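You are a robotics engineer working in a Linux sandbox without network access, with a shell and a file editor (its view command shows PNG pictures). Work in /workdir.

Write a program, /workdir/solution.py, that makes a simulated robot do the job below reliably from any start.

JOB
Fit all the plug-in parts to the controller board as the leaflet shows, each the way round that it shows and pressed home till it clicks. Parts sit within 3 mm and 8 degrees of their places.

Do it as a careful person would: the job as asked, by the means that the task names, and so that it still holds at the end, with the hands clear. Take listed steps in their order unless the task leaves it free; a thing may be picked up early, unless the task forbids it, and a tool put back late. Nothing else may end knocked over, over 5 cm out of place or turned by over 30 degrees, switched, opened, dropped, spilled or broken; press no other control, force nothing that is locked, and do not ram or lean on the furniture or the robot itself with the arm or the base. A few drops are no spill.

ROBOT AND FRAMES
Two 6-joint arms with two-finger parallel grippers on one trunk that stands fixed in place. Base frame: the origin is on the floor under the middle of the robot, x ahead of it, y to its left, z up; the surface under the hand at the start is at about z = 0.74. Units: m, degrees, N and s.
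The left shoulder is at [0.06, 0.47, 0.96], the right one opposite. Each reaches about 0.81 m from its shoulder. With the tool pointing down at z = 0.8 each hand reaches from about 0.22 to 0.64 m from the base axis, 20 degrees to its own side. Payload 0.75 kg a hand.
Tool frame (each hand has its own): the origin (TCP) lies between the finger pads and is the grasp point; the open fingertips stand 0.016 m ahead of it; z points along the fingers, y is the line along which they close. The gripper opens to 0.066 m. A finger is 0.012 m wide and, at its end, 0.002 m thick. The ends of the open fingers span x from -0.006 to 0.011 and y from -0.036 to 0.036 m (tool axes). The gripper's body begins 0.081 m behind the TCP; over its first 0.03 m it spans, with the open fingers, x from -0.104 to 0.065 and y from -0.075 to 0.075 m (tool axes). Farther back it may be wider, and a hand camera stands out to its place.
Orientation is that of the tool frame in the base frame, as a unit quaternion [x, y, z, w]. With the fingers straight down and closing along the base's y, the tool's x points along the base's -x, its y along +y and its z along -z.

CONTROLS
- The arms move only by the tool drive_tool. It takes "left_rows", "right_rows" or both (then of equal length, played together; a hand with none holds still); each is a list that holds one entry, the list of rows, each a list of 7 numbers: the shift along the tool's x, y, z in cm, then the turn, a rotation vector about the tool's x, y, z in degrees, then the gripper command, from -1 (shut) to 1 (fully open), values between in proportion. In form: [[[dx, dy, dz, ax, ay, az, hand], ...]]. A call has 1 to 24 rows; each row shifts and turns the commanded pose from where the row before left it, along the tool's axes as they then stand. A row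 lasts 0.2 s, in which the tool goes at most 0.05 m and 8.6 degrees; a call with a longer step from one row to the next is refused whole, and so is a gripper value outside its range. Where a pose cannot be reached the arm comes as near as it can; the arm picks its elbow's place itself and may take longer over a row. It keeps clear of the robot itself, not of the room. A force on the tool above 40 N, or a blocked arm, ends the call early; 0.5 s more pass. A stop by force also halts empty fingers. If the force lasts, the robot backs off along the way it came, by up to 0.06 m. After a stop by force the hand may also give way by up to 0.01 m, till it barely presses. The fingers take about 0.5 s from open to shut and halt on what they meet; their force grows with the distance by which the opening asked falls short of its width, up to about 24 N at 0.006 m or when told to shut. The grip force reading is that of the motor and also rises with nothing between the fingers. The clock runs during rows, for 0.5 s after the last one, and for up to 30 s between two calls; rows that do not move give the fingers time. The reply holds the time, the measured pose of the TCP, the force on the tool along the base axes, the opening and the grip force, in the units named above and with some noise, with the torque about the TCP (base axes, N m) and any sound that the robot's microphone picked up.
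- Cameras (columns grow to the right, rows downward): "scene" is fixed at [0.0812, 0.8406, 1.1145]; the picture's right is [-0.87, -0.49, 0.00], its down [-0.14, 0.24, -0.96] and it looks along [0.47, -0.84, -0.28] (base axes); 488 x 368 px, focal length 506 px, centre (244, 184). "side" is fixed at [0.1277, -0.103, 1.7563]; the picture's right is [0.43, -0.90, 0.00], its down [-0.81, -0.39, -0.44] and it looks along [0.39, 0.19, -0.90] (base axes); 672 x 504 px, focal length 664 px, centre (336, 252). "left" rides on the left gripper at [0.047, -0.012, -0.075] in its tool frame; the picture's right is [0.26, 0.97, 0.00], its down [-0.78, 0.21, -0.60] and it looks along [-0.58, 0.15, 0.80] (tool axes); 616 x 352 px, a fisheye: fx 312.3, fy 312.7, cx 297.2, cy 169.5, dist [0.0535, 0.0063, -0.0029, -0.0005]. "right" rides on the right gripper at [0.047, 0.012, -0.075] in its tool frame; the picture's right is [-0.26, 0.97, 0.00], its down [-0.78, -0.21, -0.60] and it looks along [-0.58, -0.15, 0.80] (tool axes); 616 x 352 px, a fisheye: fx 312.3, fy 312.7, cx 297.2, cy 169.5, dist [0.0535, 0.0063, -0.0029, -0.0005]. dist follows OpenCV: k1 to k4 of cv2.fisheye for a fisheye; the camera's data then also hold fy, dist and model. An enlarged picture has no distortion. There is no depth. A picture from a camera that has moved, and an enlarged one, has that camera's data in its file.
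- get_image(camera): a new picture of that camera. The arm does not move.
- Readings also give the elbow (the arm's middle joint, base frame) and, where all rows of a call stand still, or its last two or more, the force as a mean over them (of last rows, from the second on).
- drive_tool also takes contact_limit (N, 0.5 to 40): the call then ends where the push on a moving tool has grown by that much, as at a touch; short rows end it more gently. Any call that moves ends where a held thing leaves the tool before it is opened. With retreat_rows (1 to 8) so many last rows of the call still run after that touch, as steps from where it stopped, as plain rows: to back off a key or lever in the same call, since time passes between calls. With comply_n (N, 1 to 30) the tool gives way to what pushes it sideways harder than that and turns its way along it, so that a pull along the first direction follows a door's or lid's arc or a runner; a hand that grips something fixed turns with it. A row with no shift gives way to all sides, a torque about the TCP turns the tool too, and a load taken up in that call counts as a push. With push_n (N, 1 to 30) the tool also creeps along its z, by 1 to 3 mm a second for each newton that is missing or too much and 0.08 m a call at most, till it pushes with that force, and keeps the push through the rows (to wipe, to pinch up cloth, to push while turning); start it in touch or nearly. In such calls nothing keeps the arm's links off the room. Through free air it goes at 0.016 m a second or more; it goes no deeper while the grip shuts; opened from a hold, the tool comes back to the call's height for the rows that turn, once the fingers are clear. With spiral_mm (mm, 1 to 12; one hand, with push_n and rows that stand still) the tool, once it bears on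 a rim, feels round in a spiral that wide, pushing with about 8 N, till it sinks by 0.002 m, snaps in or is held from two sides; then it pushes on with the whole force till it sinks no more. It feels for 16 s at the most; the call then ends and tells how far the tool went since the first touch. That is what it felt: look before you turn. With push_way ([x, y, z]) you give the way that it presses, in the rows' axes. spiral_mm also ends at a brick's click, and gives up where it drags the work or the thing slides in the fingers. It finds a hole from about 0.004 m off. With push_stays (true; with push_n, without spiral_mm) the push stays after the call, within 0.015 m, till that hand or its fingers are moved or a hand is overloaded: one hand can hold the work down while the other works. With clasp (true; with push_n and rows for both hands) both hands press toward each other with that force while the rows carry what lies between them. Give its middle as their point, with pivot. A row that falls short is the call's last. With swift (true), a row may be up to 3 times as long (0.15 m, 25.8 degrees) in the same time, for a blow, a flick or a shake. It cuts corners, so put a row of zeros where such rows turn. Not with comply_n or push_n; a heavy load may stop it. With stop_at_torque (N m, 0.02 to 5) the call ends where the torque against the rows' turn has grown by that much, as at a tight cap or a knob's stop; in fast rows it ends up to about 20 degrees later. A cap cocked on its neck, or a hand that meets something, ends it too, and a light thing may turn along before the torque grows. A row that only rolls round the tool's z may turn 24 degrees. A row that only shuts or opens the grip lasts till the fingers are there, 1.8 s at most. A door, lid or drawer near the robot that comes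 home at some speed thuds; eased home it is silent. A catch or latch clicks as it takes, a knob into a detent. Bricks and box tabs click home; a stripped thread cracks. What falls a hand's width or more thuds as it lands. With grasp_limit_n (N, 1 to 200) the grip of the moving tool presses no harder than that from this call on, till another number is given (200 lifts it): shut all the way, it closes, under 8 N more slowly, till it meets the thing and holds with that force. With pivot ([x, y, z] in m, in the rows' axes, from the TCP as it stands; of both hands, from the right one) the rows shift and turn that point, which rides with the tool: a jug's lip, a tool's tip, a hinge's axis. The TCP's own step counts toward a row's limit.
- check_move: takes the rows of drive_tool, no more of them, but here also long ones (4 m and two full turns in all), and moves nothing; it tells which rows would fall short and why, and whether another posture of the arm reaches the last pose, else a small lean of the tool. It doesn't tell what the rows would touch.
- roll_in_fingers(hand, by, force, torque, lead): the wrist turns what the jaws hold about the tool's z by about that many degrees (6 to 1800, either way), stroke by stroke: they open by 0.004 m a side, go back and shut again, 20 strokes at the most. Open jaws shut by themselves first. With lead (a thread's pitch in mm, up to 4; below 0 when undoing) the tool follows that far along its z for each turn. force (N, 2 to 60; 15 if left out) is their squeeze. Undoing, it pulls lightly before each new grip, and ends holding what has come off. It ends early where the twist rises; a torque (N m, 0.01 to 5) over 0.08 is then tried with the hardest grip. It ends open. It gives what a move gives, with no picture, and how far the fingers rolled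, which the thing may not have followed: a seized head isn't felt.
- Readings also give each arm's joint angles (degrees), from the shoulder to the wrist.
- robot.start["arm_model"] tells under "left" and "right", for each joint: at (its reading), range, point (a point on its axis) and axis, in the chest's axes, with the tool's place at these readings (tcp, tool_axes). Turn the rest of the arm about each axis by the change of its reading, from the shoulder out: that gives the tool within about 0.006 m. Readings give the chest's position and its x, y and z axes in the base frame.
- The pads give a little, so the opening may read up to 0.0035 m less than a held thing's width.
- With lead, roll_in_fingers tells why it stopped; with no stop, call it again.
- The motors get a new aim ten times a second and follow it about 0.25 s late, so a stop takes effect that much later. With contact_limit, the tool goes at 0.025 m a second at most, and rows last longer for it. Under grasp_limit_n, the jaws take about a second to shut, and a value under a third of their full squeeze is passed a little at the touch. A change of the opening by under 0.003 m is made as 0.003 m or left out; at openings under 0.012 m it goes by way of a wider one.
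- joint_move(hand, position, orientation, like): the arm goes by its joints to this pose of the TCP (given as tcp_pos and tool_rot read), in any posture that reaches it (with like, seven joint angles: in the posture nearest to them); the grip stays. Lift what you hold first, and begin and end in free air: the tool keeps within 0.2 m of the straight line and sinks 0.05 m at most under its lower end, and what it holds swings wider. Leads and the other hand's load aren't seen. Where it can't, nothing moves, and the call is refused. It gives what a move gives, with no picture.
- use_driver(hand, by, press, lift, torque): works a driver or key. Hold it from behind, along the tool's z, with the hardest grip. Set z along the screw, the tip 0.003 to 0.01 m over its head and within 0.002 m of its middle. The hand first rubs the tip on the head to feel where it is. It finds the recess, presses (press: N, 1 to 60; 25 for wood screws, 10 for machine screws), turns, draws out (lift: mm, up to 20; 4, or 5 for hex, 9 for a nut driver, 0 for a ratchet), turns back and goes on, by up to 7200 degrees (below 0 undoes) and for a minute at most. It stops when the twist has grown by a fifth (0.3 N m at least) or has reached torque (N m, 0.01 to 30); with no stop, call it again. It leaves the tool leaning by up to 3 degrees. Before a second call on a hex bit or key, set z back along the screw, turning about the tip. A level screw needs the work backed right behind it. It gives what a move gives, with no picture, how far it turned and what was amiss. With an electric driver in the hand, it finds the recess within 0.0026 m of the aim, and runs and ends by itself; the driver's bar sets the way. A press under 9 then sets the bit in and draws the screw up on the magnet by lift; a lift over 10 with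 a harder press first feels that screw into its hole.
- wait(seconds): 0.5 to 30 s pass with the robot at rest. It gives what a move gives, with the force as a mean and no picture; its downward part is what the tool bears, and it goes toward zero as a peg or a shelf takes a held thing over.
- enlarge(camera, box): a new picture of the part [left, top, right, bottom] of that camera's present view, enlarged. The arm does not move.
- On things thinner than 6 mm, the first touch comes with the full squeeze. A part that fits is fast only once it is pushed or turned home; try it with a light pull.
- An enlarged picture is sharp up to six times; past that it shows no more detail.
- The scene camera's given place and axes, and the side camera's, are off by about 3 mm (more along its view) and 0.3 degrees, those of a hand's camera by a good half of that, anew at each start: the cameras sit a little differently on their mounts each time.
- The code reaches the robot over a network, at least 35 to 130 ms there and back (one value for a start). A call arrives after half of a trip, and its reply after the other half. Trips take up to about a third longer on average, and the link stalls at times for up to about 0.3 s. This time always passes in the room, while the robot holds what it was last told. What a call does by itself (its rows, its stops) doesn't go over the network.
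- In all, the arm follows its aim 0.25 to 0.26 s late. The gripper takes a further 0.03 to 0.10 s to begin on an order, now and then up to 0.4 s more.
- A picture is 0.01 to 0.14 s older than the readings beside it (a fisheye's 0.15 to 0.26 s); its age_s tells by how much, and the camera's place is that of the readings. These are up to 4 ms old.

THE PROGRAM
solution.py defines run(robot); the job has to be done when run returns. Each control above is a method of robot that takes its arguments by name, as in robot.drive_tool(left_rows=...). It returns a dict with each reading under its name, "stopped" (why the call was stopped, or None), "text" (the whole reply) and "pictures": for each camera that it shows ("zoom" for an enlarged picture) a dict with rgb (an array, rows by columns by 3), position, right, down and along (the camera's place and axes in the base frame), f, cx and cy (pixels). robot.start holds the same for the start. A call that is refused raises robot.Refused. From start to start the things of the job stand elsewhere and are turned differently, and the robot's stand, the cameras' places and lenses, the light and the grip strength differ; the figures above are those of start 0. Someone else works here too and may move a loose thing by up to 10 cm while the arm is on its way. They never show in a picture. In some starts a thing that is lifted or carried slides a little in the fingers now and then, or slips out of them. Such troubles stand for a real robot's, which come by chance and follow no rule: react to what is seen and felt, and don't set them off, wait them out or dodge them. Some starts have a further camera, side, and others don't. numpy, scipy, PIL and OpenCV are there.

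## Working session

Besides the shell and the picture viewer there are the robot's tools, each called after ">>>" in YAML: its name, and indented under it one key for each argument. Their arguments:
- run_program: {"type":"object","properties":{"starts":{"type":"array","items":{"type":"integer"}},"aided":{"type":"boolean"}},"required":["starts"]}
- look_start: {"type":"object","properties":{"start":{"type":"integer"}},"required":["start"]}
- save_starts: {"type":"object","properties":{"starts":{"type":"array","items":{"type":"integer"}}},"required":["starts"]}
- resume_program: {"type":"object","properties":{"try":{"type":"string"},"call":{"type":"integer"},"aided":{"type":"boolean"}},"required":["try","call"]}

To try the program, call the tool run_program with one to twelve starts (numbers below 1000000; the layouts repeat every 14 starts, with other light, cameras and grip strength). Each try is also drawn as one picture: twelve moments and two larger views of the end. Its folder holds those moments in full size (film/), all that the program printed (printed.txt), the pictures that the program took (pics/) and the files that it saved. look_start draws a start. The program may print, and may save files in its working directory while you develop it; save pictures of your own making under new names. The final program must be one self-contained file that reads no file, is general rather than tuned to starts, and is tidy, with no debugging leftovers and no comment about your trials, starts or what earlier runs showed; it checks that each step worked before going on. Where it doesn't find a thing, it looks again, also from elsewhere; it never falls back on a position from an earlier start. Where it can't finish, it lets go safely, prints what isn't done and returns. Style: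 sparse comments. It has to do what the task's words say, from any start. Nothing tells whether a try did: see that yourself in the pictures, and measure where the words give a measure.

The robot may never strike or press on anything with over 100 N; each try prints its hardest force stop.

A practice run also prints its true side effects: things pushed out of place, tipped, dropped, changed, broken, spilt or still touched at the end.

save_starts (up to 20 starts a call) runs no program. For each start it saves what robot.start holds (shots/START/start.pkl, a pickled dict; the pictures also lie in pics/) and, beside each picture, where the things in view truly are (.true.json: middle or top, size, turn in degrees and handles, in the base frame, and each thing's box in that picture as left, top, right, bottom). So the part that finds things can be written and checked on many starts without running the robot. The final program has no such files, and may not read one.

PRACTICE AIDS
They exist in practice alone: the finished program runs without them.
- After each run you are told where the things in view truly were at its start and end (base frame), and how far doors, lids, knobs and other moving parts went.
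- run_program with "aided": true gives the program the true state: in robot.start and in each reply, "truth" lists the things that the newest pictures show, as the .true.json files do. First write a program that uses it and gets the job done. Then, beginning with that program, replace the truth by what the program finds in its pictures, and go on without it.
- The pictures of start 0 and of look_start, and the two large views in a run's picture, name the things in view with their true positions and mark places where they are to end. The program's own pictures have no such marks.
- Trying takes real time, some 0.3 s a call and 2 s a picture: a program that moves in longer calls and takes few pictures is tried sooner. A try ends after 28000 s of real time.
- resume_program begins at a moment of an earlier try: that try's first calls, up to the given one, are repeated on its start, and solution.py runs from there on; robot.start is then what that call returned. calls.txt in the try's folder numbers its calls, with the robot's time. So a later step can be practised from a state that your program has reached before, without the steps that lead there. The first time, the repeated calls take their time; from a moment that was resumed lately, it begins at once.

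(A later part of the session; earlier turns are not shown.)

```bash
cd /workdir && ls -la . src exp tmp | head -120 && wc -l src/*.py && cat mk.sh
```

```text
.:
total 160
drwxr-xr-x 10 agent agent   4096 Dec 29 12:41 .
drwxr-xr-x 22 root  root    4096 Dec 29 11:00 ..
drwxr-xr-x  2 agent agent   4096 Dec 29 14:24 __pycache__
-rw-r--r--  1 agent agent   3155 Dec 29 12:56 dev.py
drwxr-xr-x  2 agent agent   4096 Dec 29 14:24 exp
-rwxr-xr-x  1 agent agent    216 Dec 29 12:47 mk.sh
-rw-r--r--  1 agent agent    440 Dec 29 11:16 mont.py
drwxr-xr-x  2 agent agent   4096 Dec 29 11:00 pics
drwxr-xr-x 43 agent agent   4096 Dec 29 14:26 runs
drwxr-xr-x 36 agent agent   4096 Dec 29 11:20 shots
-rw-r--r--  1 agent agent 101136 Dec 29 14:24 solution.py
drwxr-xr-x  2 agent agent   4096 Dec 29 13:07 src
drwxr-xr-x  3 agent agent   4096 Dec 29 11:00 start0
drwxr-xr-x  3 agent agent   4096 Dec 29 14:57 tmp

exp:
total 100
drwxr-xr-x  2 agent agent 4096 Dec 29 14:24 .
drwxr-xr-x 10 agent agent 4096 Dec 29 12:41 ..
-rw-r--r--  1 agent agent 1873 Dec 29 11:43 bundle.py
-rw-r--r--  1 agent agent 3328 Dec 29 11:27 devarm.py
-rw-r--r--  1 agent agent 1881 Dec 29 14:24 devlog.py
-rw-r--r--  1 agent agent 1318 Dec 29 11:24 e1.py
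-rw-r--r--  1 agent agent  814 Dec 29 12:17 e10.py
-rw-r--r--  1 agent agent 1510 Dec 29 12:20 e11.py
-rw-r--r--  1 agent agent 1332 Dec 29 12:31 e12.py
-rw-r--r--  1 agent agent 1080 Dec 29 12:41 e13.py
-rw-r--r--  1 agent agent  772 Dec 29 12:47 e14.py
-rw-r--r--  1 agent agent 1328 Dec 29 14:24 e15.py
-rw-r--r--  1 agent agent  474 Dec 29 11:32 e2.py
-rw-r--r--  1 agent agent  464 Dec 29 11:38 e3.py
-rw-r--r--  1 agent agent 1742 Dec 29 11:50 e4.py
-rw-r--r--  1 agent agent  699 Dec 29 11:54 e5.py
-rw-r--r--  1 agent agent 1071 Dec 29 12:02 e6.py
-rw-r--r--  1 agent agent 1243 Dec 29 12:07 e7.py
-rw-r--r--  1 agent agent  998 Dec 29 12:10 e8.py
-rw-r--r--  1 agent agent  939 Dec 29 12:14 e9.py
-rw-r--r--  1 agent agent 7666 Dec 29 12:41 lab.py
-rw-r--r--  1 agent agent 4915 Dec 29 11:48 pmodels.py
-rw-r--r--  1 agent agent  137 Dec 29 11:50 wrap.py

src:
total 124
drwxr-xr-x  2 agent agent  4096 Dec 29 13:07 .
drwxr-xr-x 10 agent agent  4096 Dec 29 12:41 ..
-rw-r--r--  1 agent agent 11496 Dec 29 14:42 arm.py
-rw-r--r--  1 agent agent  6122 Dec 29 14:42 base.py
-rw-r--r--  1 agent agent  3320 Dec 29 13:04 hand.py
-rw-r--r--  1 agent agent 26230 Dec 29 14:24 job.py
-rw-r--r--  1 agent agent  5453 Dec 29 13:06 models.py
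-rw-r--r--  1 agent agent 14431 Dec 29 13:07 plan.py
-rw-r--r--  1 agent agent  9757 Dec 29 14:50 search.py
-rw-r--r--  1 agent agent  8999 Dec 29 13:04 table.py
-rw-r--r--  1 agent agent 14068 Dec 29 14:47 vision.py

tmp:
total 145796
drwxr-xr-x  3 agent agent     4096 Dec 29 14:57 .
drwxr-xr-x 10 agent agent     4096 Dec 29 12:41 ..
-rw-r--r--  1 agent agent     1678 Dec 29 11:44 Pboard.pkl
-rw-r--r--  1 agent agent     2016 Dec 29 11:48 Pparts.pkl
-rw-r--r--  1 agent agent  1778176 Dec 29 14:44 a.png
-rw-r--r--  1 agent agent  2119177 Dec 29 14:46 b.png
-rw-r--r--  1 agent agent     1051 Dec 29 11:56 bv.py
-rw-r--r--  1 agent agent   112807 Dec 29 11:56 bviews.pkl
-rw-r--r--  1 agent agent      946 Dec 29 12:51 c.py
-rw-r--r--  1 agent agent     1541 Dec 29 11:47 cal.py
-rw-r--r--  1 agent agent      950 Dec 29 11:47 cal2.py
-rw-r--r--  1 agent agent      992 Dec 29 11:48 cal3.py
-rw-r--r--  1 agent agent     2526 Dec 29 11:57 cm.py
-rw-r--r--  1 agent agent     1360 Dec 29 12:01 ct.py
-rw-r--r--  1 agent agent     1326 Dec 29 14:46 d.py
-rw-r--r--  1 agent agent      606 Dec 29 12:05 fg.py
-rw-r--r--  1 agent agent     1777 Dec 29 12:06 fg2.py
-rw-r--r--  1 agent agent 37583798 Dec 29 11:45 fits7.pkl
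-rw-r--r--  1 agent agent 37583831 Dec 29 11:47 fits7b.pkl
-rw-r--r--  1 agent agent 55806876 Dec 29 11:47 fits8.pkl
-rw-r--r--  1 agent agent      587 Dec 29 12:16 fr.py
-rw-r--r--  1 agent agent     1030 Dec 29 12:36 g.py
-rw-r--r--  1 agent agent      823 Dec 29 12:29 k.py
-rw-r--r--  1 agent agent  2331485 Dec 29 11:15 leaf1.png
-rw-r--r--  1 agent agent  2434066 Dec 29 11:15 leaf5.png
-rw-r--r--  1 agent agent  2348570 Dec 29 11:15 leaf9.png
-rw-r--r--  1 agent agent    35680 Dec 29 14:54 loc.pk
-rw-r--r--  1 agent agent     2620 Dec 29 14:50 loc.py
-rw-r--r--  1 agent agent      422 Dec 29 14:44 lv.py
-rw-r--r--  1 agent agent     1139 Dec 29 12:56 m1.py
-rw-r--r--  1 agent agent      673 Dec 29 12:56 m2.py
-rw-r--r--  1 agent agent     1061 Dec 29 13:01 m3.py
-rw-r--r--  1 agent agent      468 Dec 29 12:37 o.py
-rw-r--r--  1 agent agent     1492 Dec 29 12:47 reach.py
-rw-r--r--  1 agent agent      645 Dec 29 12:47 show.py
-rw-r--r--  1 agent agent  2062927 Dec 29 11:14 side0.png
-rw-r--r--  1 agent agent   962628 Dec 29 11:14 side12.png
-rw-r--r--  1 agent agent  2067875 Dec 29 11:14 side4.png
-rw-r--r--  1 agent agent  1920701 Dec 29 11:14 side8.png
drwxr-xr-x  2 agent agent     4096 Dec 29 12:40 src_v1
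-rw-r--r--  1 agent agent     1390 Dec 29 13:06 t.py
-rw-r--r--  1 agent agent     1212 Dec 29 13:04 t2.py
-rw-r--r--  1 agent agent      776 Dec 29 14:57 x.py
  240 src/arm.py
  169 src/base.py
   76 src/hand.py
  514 src/job.py
   95 src/models.py
  264 src/plan.py
  186 src/search.py
  150 src/table.py
  281 src/vision.py
 1975 total
#!/bin/bash
cd /workdir; cat src/base.py src/vision.py src/models.py src/search.py src/hand.py src/arm.py src/plan.py src/table.py src/job.py "$@" > /workdir/solution.py && python3 -m py_compile /workdir/solution.py
```

```bash
cd /workdir && cat src/base.py src/vision.py
```

```text
from functools import cache, cached_property, lru_cache, partial
from itertools import pairwise

import cv2
import numpy as np
from scipy.spatial import KDTree
from scipy.spatial.transform import Rotation

RAD = np.pi / 180
X, Y, Z = np.eye(3)


def unit(v):
    v = np.asarray(v, float)
    return v / np.linalg.norm(v)


def cross(a, b):
    return np.stack([a[..., 1] * b[..., 2] - a[..., 2] * b[..., 1], a[..., 2] * b[..., 0] - a[..., 0] * b[..., 2],
                     a[..., 0] * b[..., 1] - a[..., 1] * b[..., 0]], -1)


def dot(a, b):
    return np.einsum('...i,...i->...', a, b)


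def units(a):
    return a / (np.sqrt(dot(a, a))[..., None] + 1e-12)


def rot(v):
    return cv2.Rodrigues(np.asarray(v, float))[0]


def rotvec(R):
    return Rotation.from_matrix(R[:3, :3]).as_rotvec()


def frame(R=None, p=None):
    R, p = np.eye(3) if R is None else R, np.zeros(3) if p is None else np.asarray(p)
    T = np.zeros(np.broadcast_shapes(R.shape[:-2], p.shape[:-1]) + (4, 4))
    T[..., :3, :3], T[..., :3, 3], T[..., 3, 3] = R, p, 1
    return T


def inv(T):
    R = np.swapaxes(T[..., :3, :3], -1, -2)
    return frame(R, -dot(R, T[..., None, :3, 3]))


def apply(T, pts):
    """Points through a pose; a stack of poses gives a stack of results."""
    pts = np.asarray(pts, float)
    return pts @ np.swapaxes(T[..., :3, :3], -1, -2) + (T[..., None, :3, 3] if pts.ndim > 1 else T[..., :3, 3])


def shifted(T, d):
    return frame(None, d) @ T


def about(k, a):
    """Turns about the axis k, for one angle or an array of them."""
    R = np.zeros(np.shape(a) + (3, 3))
    i, j = (k + 1) % 3, (k + 2) % 3
    R[..., k, k], R[..., i, i], R[..., j, j], R[..., j, i], R[..., i, j] = 1, np.cos(a), np.cos(a), np.sin(a), -np.sin(a)
    return R


rx, ry, rz = (partial(about, k) for k in range(3))


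def ramp(x):
    return np.clip(x, 0, 1)


def combinations(*values):
    return [g.ravel() for g in np.meshgrid(*values, indexing='ij')]


def wrap(a):
    return (a + np.pi) % (2 * np.pi) - np.pi


def blend(A, B, t):
    R = A[:3, :3] @ rot(t * rotvec(A[:3, :3].T @ B[:3, :3]))
    return frame(R, A[:3, 3] + t * (B[:3, 3] - A[:3, 3]))


def twist(x, pivot):
    turn = rot(x[3:])
    return frame(turn, pivot + x[:3] - turn @ pivot)


def gap(A, B):
    return np.linalg.norm(A[:3, 3] - B[:3, 3]), np.linalg.norm(rotvec(A[:3, :3].T @ B[:3, :3]))


class Chain:
    """Kinematics of one arm; q is waist, shoulder, elbow, forearm roll, wrist pitch, wrist roll."""
    USED = [0, 1, 3, 4, 5, 6]
    TOOL = ry(np.pi / 2)

    def __init__(self, model, chest):
        pts, axes = np.array(model['point']), np.array(model['axis'])
        mirror = np.sign(axes[0][2])
        self.signs = np.array([mirror, 1, 1, mirror, 1, mirror])
        self.limits = np.array(model['range'])[self.USED] * RAD
        self.shoulder = pts[1] + chest
        self.stand, self.offset = np.eye(4), np.zeros(6)
        upper = pts[3] - pts[1]
        self.l1 = np.linalg.norm(upper)
        self.l2 = np.linalg.norm(pts[5] - pts[3])
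        self.l3 = np.linalg.norm(np.array(model['tcp']) - pts[5])
        self.bend = np.arccos(upper[2] / self.l1) - model['at'][1] * RAD

    def links(self, q):
        a = np.moveaxis(q * self.signs, -1, 0)
        R1 = rz(a[0])
        elbow = self.shoulder + self.l1 * (R1 @ ry(a[1] + self.bend))[..., 2]
        R3 = R1 @ ry(a[1] + a[2] - np.pi / 2)
        wrist = elbow + self.l2 * R3[..., 0]
        R = R3 @ rx(a[3]) @ ry(a[4]) @ rx(a[5]) @ self.TOOL
        return apply(self.stand, elbow), apply(self.stand, wrist), self.stand @ frame(R, wrist + self.l3 * R[..., 2])

    def fk(self, q):
        return self.links(q)[2]

    def solve(self, T):
        """Postures for one tool pose or a stack of them, and the strain of each (inf: out of reach)."""
        T = inv(self.stand) @ T
        w = T[..., :3, 3] - self.l3 * T[..., :3, 2] - self.shoulder
        span = np.linalg.norm(w, axis=-1)
        d = np.clip(span, 0.1, self.l1 + self.l2 - 1e-5)
        waist = np.arctan2(w[..., 1], w[..., 0])
        drop = np.arctan2(np.hypot(w[..., 0], w[..., 1]), w[..., 2])
        upper = drop - np.arccos((self.l1 ** 2 + d * d - self.l2 ** 2) / (2 * self.l1 * d))
        fore = drop + np.arccos((self.l2 ** 2 + d * d - self.l1 ** 2) / (2 * self.l2 * d))
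        M = np.swapaxes(rz(waist) @ ry(fore - np.pi / 2), -1, -2) @ T[..., :3, :3] @ self.TOOL.T
        q = np.stack([waist, upper - self.bend, fore - upper + self.bend, np.arctan2(M[..., 1, 0], -M[..., 2, 0]),
                      np.arccos(np.clip(M[..., 0, 0], -1, 1)), np.arctan2(M[..., 0, 1], M[..., 0, 2])], -1) * self.signs
        slack = np.minimum(q - self.offset - self.limits[:, 0], self.limits[:, 1] - q + self.offset) / RAD
        others = np.delete(slack, 1, -1).min(-1)
        stretch = 1 - (self.l1 + self.l2 - span) / 0.055
        strain = 2 * ramp(stretch) ** 3 + 3 * ramp(1 - slack[..., 1] / 9) ** 2 + 2 * ramp(1 - others / 16) ** 2 + \
            3 * ramp(1 - q[..., 4] / (32 * RAD)) ** 2
        ok = (stretch < 0.955) & (span > 0.2) & (others > 5) & (slack[..., 1] > 0) & (q[..., 4] > 9 * RAD)
        return q, np.where(ok, strain, np.inf)

    def ik(self, T):
        return self.solve(T)[0]

    def axes(self, q):
        """Each joint's axis, and a point on it."""
        a = q * self.signs
        elbow, wrist, T = self.links(q)
        R1 = rz(a[0])
        R4 = R1 @ ry(a[1] + a[2] - np.pi / 2) @ rx(a[3])
        axes = np.array([Z, R1[:, 1], R1[:, 1], R4[:, 0], R4[:, 1], T[:3, 2]]) * self.signs[:, None]
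        return axes, np.array([self.shoulder, self.shoulder, elbow, wrist, wrist, wrist]), T

    def jacobian(self, q):
        axes, points, T = self.axes(q)
        return np.vstack([cross(axes, T[:3, 3] - points).T, axes.T])

    def load(self, q):
        """Rough torque of the arm's own weight on each joint."""
        axes, p, T = self.axes(q)
        masses = ((0.8, 0.3 * p[1] + 0.7 * p[2], 2), (0.75, 0.45 * p[2] + 0.55 * p[3], 3), (0.95, apply(T, [-0.01, 0, -0.115]), 6))
        return sum(m * -9.81 * cross(axes, c - p)[:, 2] * (np.arange(6) < n) for m, c, n in masses)


# ---------------------------------------------------------------- solids and pictures

# colour, how far the hue may stray, how far the brightness may stray
PAINTS = {
    'black': ((46, 47, 48), 0.14, 0.45), 'white': ((195, 196, 192), 0.10, 0.45), 'grey': ((120, 120, 125), 0.12, 0.5),
    'metal': ((150, 153, 156), 0.17, 1.0), 'gold': ((115, 97, 48), 0.33, 0.8), 'red': ((165, 48, 45), 0.28, 0.55),
    'purple': ((97, 61, 139), 0.19, 0.6), 'blue': ((49, 94, 180), 0.2, 0.6), 'yellow': ((197, 168, 49), 0.2, 0.6),
    'teal': ((46, 124, 127), 0.17, 0.55), 'orange': ((200, 114, 49), 0.22, 0.55), 'green': ((63, 142, 85), 0.17, 0.55),
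    'pcb': ((48, 90, 60), 0.20, 0.5), 'pink': ((172, 142, 152), 0.10, 0.5), 'slate': ((62, 62, 66), 0.14, 0.5),
    'hole': ((14, 14, 15), 0.2, 0.4), 'mat': ((85, 111, 127), 0.07, 0.42), 'table': ((180, 181, 180), 0.06, 0.38),
    'wood': ((165, 135, 92), 0.10, 0.45),
}
PAINT_NAMES = list(PAINTS)
METAL = PAINT_NAMES.index('metal')


def tint(rgb):
    """Two hue values and a log brightness for each colour."""
    rgb = np.asarray(rgb, np.float32)
    r, g, b = rgb[..., 0], rgb[..., 1], rgb[..., 2]
    m = (r + g + b) / 3 + 22
    return np.stack([(r - g) * 0.707 / m, (r + g - 2 * b) * 0.408 / m, np.log(m)], -1)


PAINT_TINT = tint([p[0] for p in PAINTS.values()])
PAINT_SPREAD = np.array([(p[1], p[1], p[2]) for p in PAINTS.values()], np.float32)


def likeness(tints, paint):
    d = (tints - PAINT_TINT[paint]) / PAINT_SPREAD[paint]
    return np.exp(-0.5 * (d[..., 0] ** 2 + d[..., 1] ** 2 + d[..., 2] ** 2))


def exposure(rgb):
    """Gains that bring the mat, or else the board or the table, to its known colour."""
    some = rgb[::6, ::6].reshape(-1, 3)
    tints = tint(some)
    for name, share, darkest in (('mat', 0.05, 60), ('pcb', 0.08, 45), ('table', 0.15, 120)):
        like = (np.linalg.norm(tints[:, :2] - PAINT_TINT[PAINT_NAMES.index(name), :2], axis=1) < 0.08) & (some[:, 1] > darkest)
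        if like.mean() > share:
            return np.float32(PAINTS[name][0] / np.median(some[like], 0))
    return np.ones(3, np.float32)


def box(x, y, z0, sx, sy, z1, paint, bevel=0.0, weight=1.0):
    return (x - sx / 2, y - sy / 2, z0), (x + sx / 2, y + sy / 2, z1), paint, False, bevel, weight


def disc(x, y, z0, size, z1, paint, bevel=0.0, weight=1.0):
    return (x - size / 2, y - size / 2, z0), (x + size / 2, y + size / 2, z1), paint, True, bevel, weight


class Solid:
    """A rigid thing of upright boxes and cylinders, given in mm."""

    def __init__(self, solids):
        self.lo = np.array([s[0] for s in solids]) / 1000
        self.hi = np.array([s[1] for s in solids]) / 1000
        self.round = np.array([s[3] for s in solids])
        self.middle = (self.lo.min(0) + self.hi.max(0)) / 2
        self.size = self.hi.max(0) - self.lo.min(0)

    def corners(self, i):
        lo, hi = self.lo[i], self.hi[i]
        if not self.round[i]:
            return np.stack(combinations(*zip(lo, hi)), 1)
        a, z = combinations(np.arange(12) * 30 * RAD, (lo[2], hi[2]))
        return np.stack([np.cos(a), np.sin(a), 0 * a], 1) * (hi - lo) / 2 + (hi + lo) / 2 * (X + Y) + np.outer(z, Z)

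    def hits(self, eye, rays):
        """For each ray and solid, where the ray enters (in ray lengths); inf for a miss."""
        rays = np.where(np.abs(rays) < 1e-9, 1e-9, rays).astype(np.float32)
        near, far = [], []
        for k in range(3):
            a = np.outer(1 / rays[:, k], (self.lo[:, k] - eye[k]).astype(np.float32))
            b = np.outer(1 / rays[:, k], (self.hi[:, k] - eye[k]).astype(np.float32))
            near.append(np.minimum(a, b))
            far.append(np.maximum(a, b))
        if self.round.any():
            c = ((self.lo + self.hi) / 2 - eye)[self.round, :2]
            radius = (self.hi - self.lo)[self.round, 0] / 2
            aa = dot(rays[:, :2], rays[:, :2])[:, None]
            t = rays[:, :2] @ c.T / aa
            left = t * t - (dot(c, c) - radius ** 2) / aa
            near[0][:, self.round] = np.where(left > 0, t - np.sqrt(np.abs(left)), np.inf)
            far[0][:, self.round] = t + np.sqrt(np.abs(left))
        enter = np.maximum(np.maximum(near[0], near[1]), near[2])
        return np.where((enter <= np.minimum(np.minimum(far[0], far[1]), far[2])) & (enter > 0), enter, np.inf)

    def hides(self, eye, pts):
        return self.hits(eye, pts - eye).min(1) < 1


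class Shape(Solid):
    """A solid with its paints and edges."""

    def __init__(self, solids):
        super().__init__(solids)
        self.paint = np.array([PAINT_NAMES.index(s[2]) for s in solids])
        self.trust = np.array([s[5] for s in solids])
        edges = [e + (i,) for i, s in enumerate(solids) for e in self.edges_of(i, s[4] / 1000)]
        self.e0, self.e1, self.na, self.nb, self.bevel, self.kind, self.solid = map(np.array, zip(*edges))
        self.length = np.linalg.norm(self.e1 - self.e0, axis=1)
        self.hull = np.concatenate([self.corners(i) for i in range(len(solids))])
        self.centre = np.average((self.lo + self.hi) / 2, 0, np.prod(self.hi - self.lo, 1))
        self.bulk = self.hi[0] - self.lo[0] if np.ptp(self.hi[0] - self.lo[0]) < 0.015 and self.hi[0, 2] - self.lo[0, 2] > 0.01 else self.size

    def edges_of(self, i, r):
        """Ends, the normals of both faces, the rounding and the kind (0 corner, 1 print, 2 flank of a cylinder)."""
        lo, hi = self.lo[i], self.hi[i]
        mid, half = (lo + hi) / 2, (hi - lo) / 2 - r
        flat = (hi - lo) < 1e-4
        kind = int(flat.any())
        if self.round[i]:
            ring = [np.array([np.cos(a), np.sin(a), 0]) for a in np.linspace(0, 2 * np.pi, 21)]
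            for s in (np.sign(mid[2]),) if kind else (1, -1):
                c = mid + s * half[2] * Z
                for a, b in zip(ring, ring[1:]):
                    yield c + a * half[0] * 1.008, c + b * half[0] * 1.008, s * Z, unit(a + b), r, kind
                if not kind:
                    yield c, 2 * mid - c, X, -X, half[0] + r, 2
            return
        for k in np.flatnonzero(~flat):
            a, b = sorted(np.delete(np.arange(3), k), key=lambda j: not flat[j])
            for sa in (np.sign(mid[a]) or 1,) if kind else (1, -1):
                for sb in (1, -1):
                    na, nb, run = sa * np.eye(3)[a], sb * np.eye(3)[b], half * np.eye(3)[k]
                    c = mid + half * (na + nb)
                    yield c - run, c + run, na, nb, r, kind

    def edge_points(self, eye, e, t):
        """The seen point at the fraction t of each edge e, and the way out of the solid there."""
        run = self.e1[e] - self.e0[e]
        core = self.e0[e] + t[:, None] * run
        fa, fb = dot(self.na[e], eye - core), dot(self.nb[e], eye - core)
        kind = self.kind[e]
        crease = (fa > 0) & (fb > 0) & (kind == 0)
        out = units(cross(run, core - eye))
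        hint = np.where((kind == 1)[:, None], self.nb[e], self.na[e] + self.nb[e])
        out *= np.where(dot(out, hint) < 0, -1, 1)[:, None]
        pts = core + self.bevel[e][:, None] * np.where(crease[:, None], units(hint), out)
        faces = np.where(kind == 1, fa > 0, (fa > 0) | (fb > 0) | (kind == 2))
        return pts, out, crease, faces

    def outline(self, eye, spacing, keep=None):
        """Points on the edges seen from eye, with the paints inside and outside (-1: unknown)."""
        n = np.maximum(self.length / spacing, 0)
        count = np.floor(np.cumsum(n) + 0.5).astype(int)
        count = np.diff(count, prepend=0)
        e = np.repeat(np.arange(len(n)), count)
        t = (np.arange(len(e)) - np.repeat(np.cumsum(count) - count, count) + 0.5) / count[e]
        pts, out, crease, ok = self.edge_points(eye, e, t)
        if keep is not None:
            ok &= keep(pts)
        e, t, pts, out, crease = e[ok], t[ok], pts[ok], out[ok], crease[ok]
        depth = self.hits(eye, pts + 6e-5 * out - eye)
        depth[np.arange(len(e)), self.solid[e]] = np.inf
        first = depth.argmin(1)
        reach = depth[np.arange(len(e)), first]
        ok = reach > 1 - 3e-4 / np.linalg.norm(pts - eye, axis=1)
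        inner = self.paint[self.solid[e]]
        outer = np.where(crease, inner, np.where(np.isfinite(reach), self.paint[first], -1))
        weight = self.trust[self.solid[e]] * np.where(inner == outer, 0.35, 1.0)
        found = dict(e=e, t=t, pts=pts, out=out, inner=inner, outer=outer, weight=weight)
        return {k: v[ok] for k, v in found.items()}


class View:
    """A pinhole picture with its camera's pose."""

    def __init__(self, rgb, f, cx, cy, pose):
        self.rgb, self.f, self.centre, self.pose = rgb * exposure(rgb), f, np.array([cx, cy]), pose
        self.levels = [self.rgb]
        self.seen = None

    def level(self, k):
        while len(self.levels) <= k:
            self.levels.append(cv2.pyrDown(self.levels[-1]))
        return self.levels[k]

    def pixels(self, cam_pts):
        return self.centre + self.f * cam_pts[..., :2] / np.maximum(cam_pts[..., 2:], 1e-3)

    def project(self, pts):
        return self.pixels(apply(inv(self.pose), pts))

    def rays(self, uv):
        d = (np.asarray(uv, float) - self.centre) / self.f
        return np.concatenate([d, np.ones(d.shape[:-1] + (1,))], -1) @ self.pose[:3, :3].T

    def ground(self, uv, z):
        d = self.rays(uv)
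        return self.pose[:3, 3] + d * ((z - self.pose[2, 3]) / d[..., 2])[..., None]

    def inside(self, uv, border=4):
        h, w = self.rgb.shape[:2]
        ok = (uv[..., 0] > border) & (uv[..., 1] > border) & (uv[..., 0] < w - border) & (uv[..., 1] < h - border)
        if self.seen is not None:
            ok &= self.seen[np.clip(uv[..., 1], 0, h - 1).astype(int), np.clip(uv[..., 0], 0, w - 1).astype(int)] > 0
        return ok

    def sample(self, uv, level=0):
        uv = (uv / 2 ** level).astype(np.float32)
        return cv2.remap(self.level(level), uv[..., 0], uv[..., 1], cv2.INTER_LINEAR, borderMode=cv2.BORDER_REPLICATE)


REACH = 9


def in_sight(view, pts, others):
    ok = np.ones(len(pts), bool)
    for other, U in others:
        ok &= ~other.hides(apply(inv(U), view.pose[:3, 3]), apply(inv(U), pts))
    return ok


def edge_evidence(view, shape, T, level, others, count):
    """How well the picture shows each edge point of the shape, at each offset (pixels) across the edge."""
    C = inv(view.pose) @ T
    eye = inv(C)[:3, 3]
    span = np.linalg.norm(eye - shape.middle)
    spacing = max(np.sum(np.sort(shape.size)[1:]) * 5 / count, 3 * span / view.f) if shape.size.max() < 0.1 else \
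        max(5e-4, span * 3200 / view.f / count)
    o = shape.outline(eye, spacing, lambda p: view.inside(view.pixels(apply(C, p))))
    ok = in_sight(view, apply(T, o['pts'] + 4e-4 * o['out']), others)
    if ok.sum() < 12:
        return None
    o = {k: v[ok] for k, v in o.items()}
    cam = apply(C, o['pts'])
    uv = view.pixels(cam)
    run = view.pixels(cam + 1e-4 * units(shape.e1 - shape.e0)[o['e']] @ C[:3, :3].T) - uv
    weight = o['weight'] * np.clip(np.linalg.norm(run, axis=1) * cam[:, 2] / view.f / 1e-4 * 1.2, 0, 1)
    run = units(run)
    normal = np.stack([run[:, 1], -run[:, 0]], 1)
    normal *= np.sign(dot(normal, view.pixels(cam + 1e-4 * o['out'] @ C[:3, :3].T) - uv))[:, None]
    step = 2 ** level
    line = uv[:, None] + normal[:, None] * (step * np.arange(-REACH - 2, REACH + 3))[None, :, None]
    along = max(step, 2) * run[:, None]
    rgb = (view.sample(line, level) + view.sample(line + along, level) + view.sample(line - along, level)) / 3
    jump = np.linalg.norm(rgb[:, 3:-1] - rgb[:, 1:-3], axis=2) / (rgb[:, 2:-2].mean(2) + 50)
    tints = tint(rgb)
    inner, outer = o['inner'][:, None], o['outer'][:, None]
    fits = 0.08 + likeness(tints[:, :-4], inner)
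    beyond = np.where(outer < 0, 1.15 - likeness(tints[:, 4:], inner) * (inner != METAL) * 0.8, 0.15 + likeness(tints[:, 4:], np.maximum(outer, 0)))
    a, b, c = jump[:, :-2], jump[:, 1:-1], jump[:, 2:]
    peak = (b >= a) & (b > c)
    offset = step * (np.arange(-REACH + 1, REACH) + np.where(peak, 0.5 * (a - c) / np.minimum(a - 2 * b + c, -1e-6), 0))
    strength = peak * b * b / (b * b + 0.12 ** 2) * np.sqrt(fits * beyond)[:, 1:-1]
    grad = (np.concatenate([normal, -dot(normal, cam[:, :2] / cam[:, 2:])[:, None]], 1) * view.f / cam[:, 2:]) @ view.pose[:3, :3].T
    J = np.concatenate([grad, cross(apply(T, o['pts']) - apply(T, shape.middle), grad)], 1)
    return J, offset, strength, weight, weight * spacing * 1000


def fit_pose(views, shape, T, spread, levels, others=(), count=260):
    """Refine the pose T, whose likely error (shift, turn; base axes) the columns of spread span.

    Gives the pose, how well its edges show, their length in the pictures (mm) and the covariance."""
    prior, stiff = T, np.linalg.inv(spread @ spread.T)
    for level in levels:
        found = [e for view in views if (e := edge_evidence(view, shape, T, level, others, count))]
        if not found:
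            return T, 0.0, 0.0, spread @ spread.T
        J, offset, strength, weight, length = map(np.concatenate, zip(*found))
        step, pivot = 2 ** level, apply(T, shape.middle)
        off = np.concatenate([pivot - apply(prior, shape.middle), rotvec(T[:3, :3] @ prior[:3, :3].T)])
        d = np.zeros(6)
        for width in (4.0, 3.0, 2.0, 1.4, 1.0, 0.8) if level else (3.0, 2.0, 1.3, 0.9, 0.7, 0.7):
            vote = strength ** 2 * np.exp(-0.5 * ((offset - (J @ d)[:, None]) / (width * step)) ** 2)
            total = vote.sum(1)
            w = weight * total / (total + 0.08) / (2.0 * step * max(width, 1)) ** 2
            H = (J.T * w) @ J + stiff
            d = np.linalg.solve(H, (J.T * w) @ ((vote * offset).sum(1) / (total + 1e-9)) - stiff @ off)
        T = twist(d, pivot) @ T
    shown = (strength * np.exp(-0.5 * ((offset - (J @ d)[:, None]) / (1.1 * max(step, 1.5))) ** 2)).max(1)
    return T, np.average(shown, weights=length), length.sum(), np.linalg.inv(H)


def loose(shift, turn):
    return np.diag(np.concatenate([np.ones(3) * shift, np.ones(3) * turn * RAD]))
```

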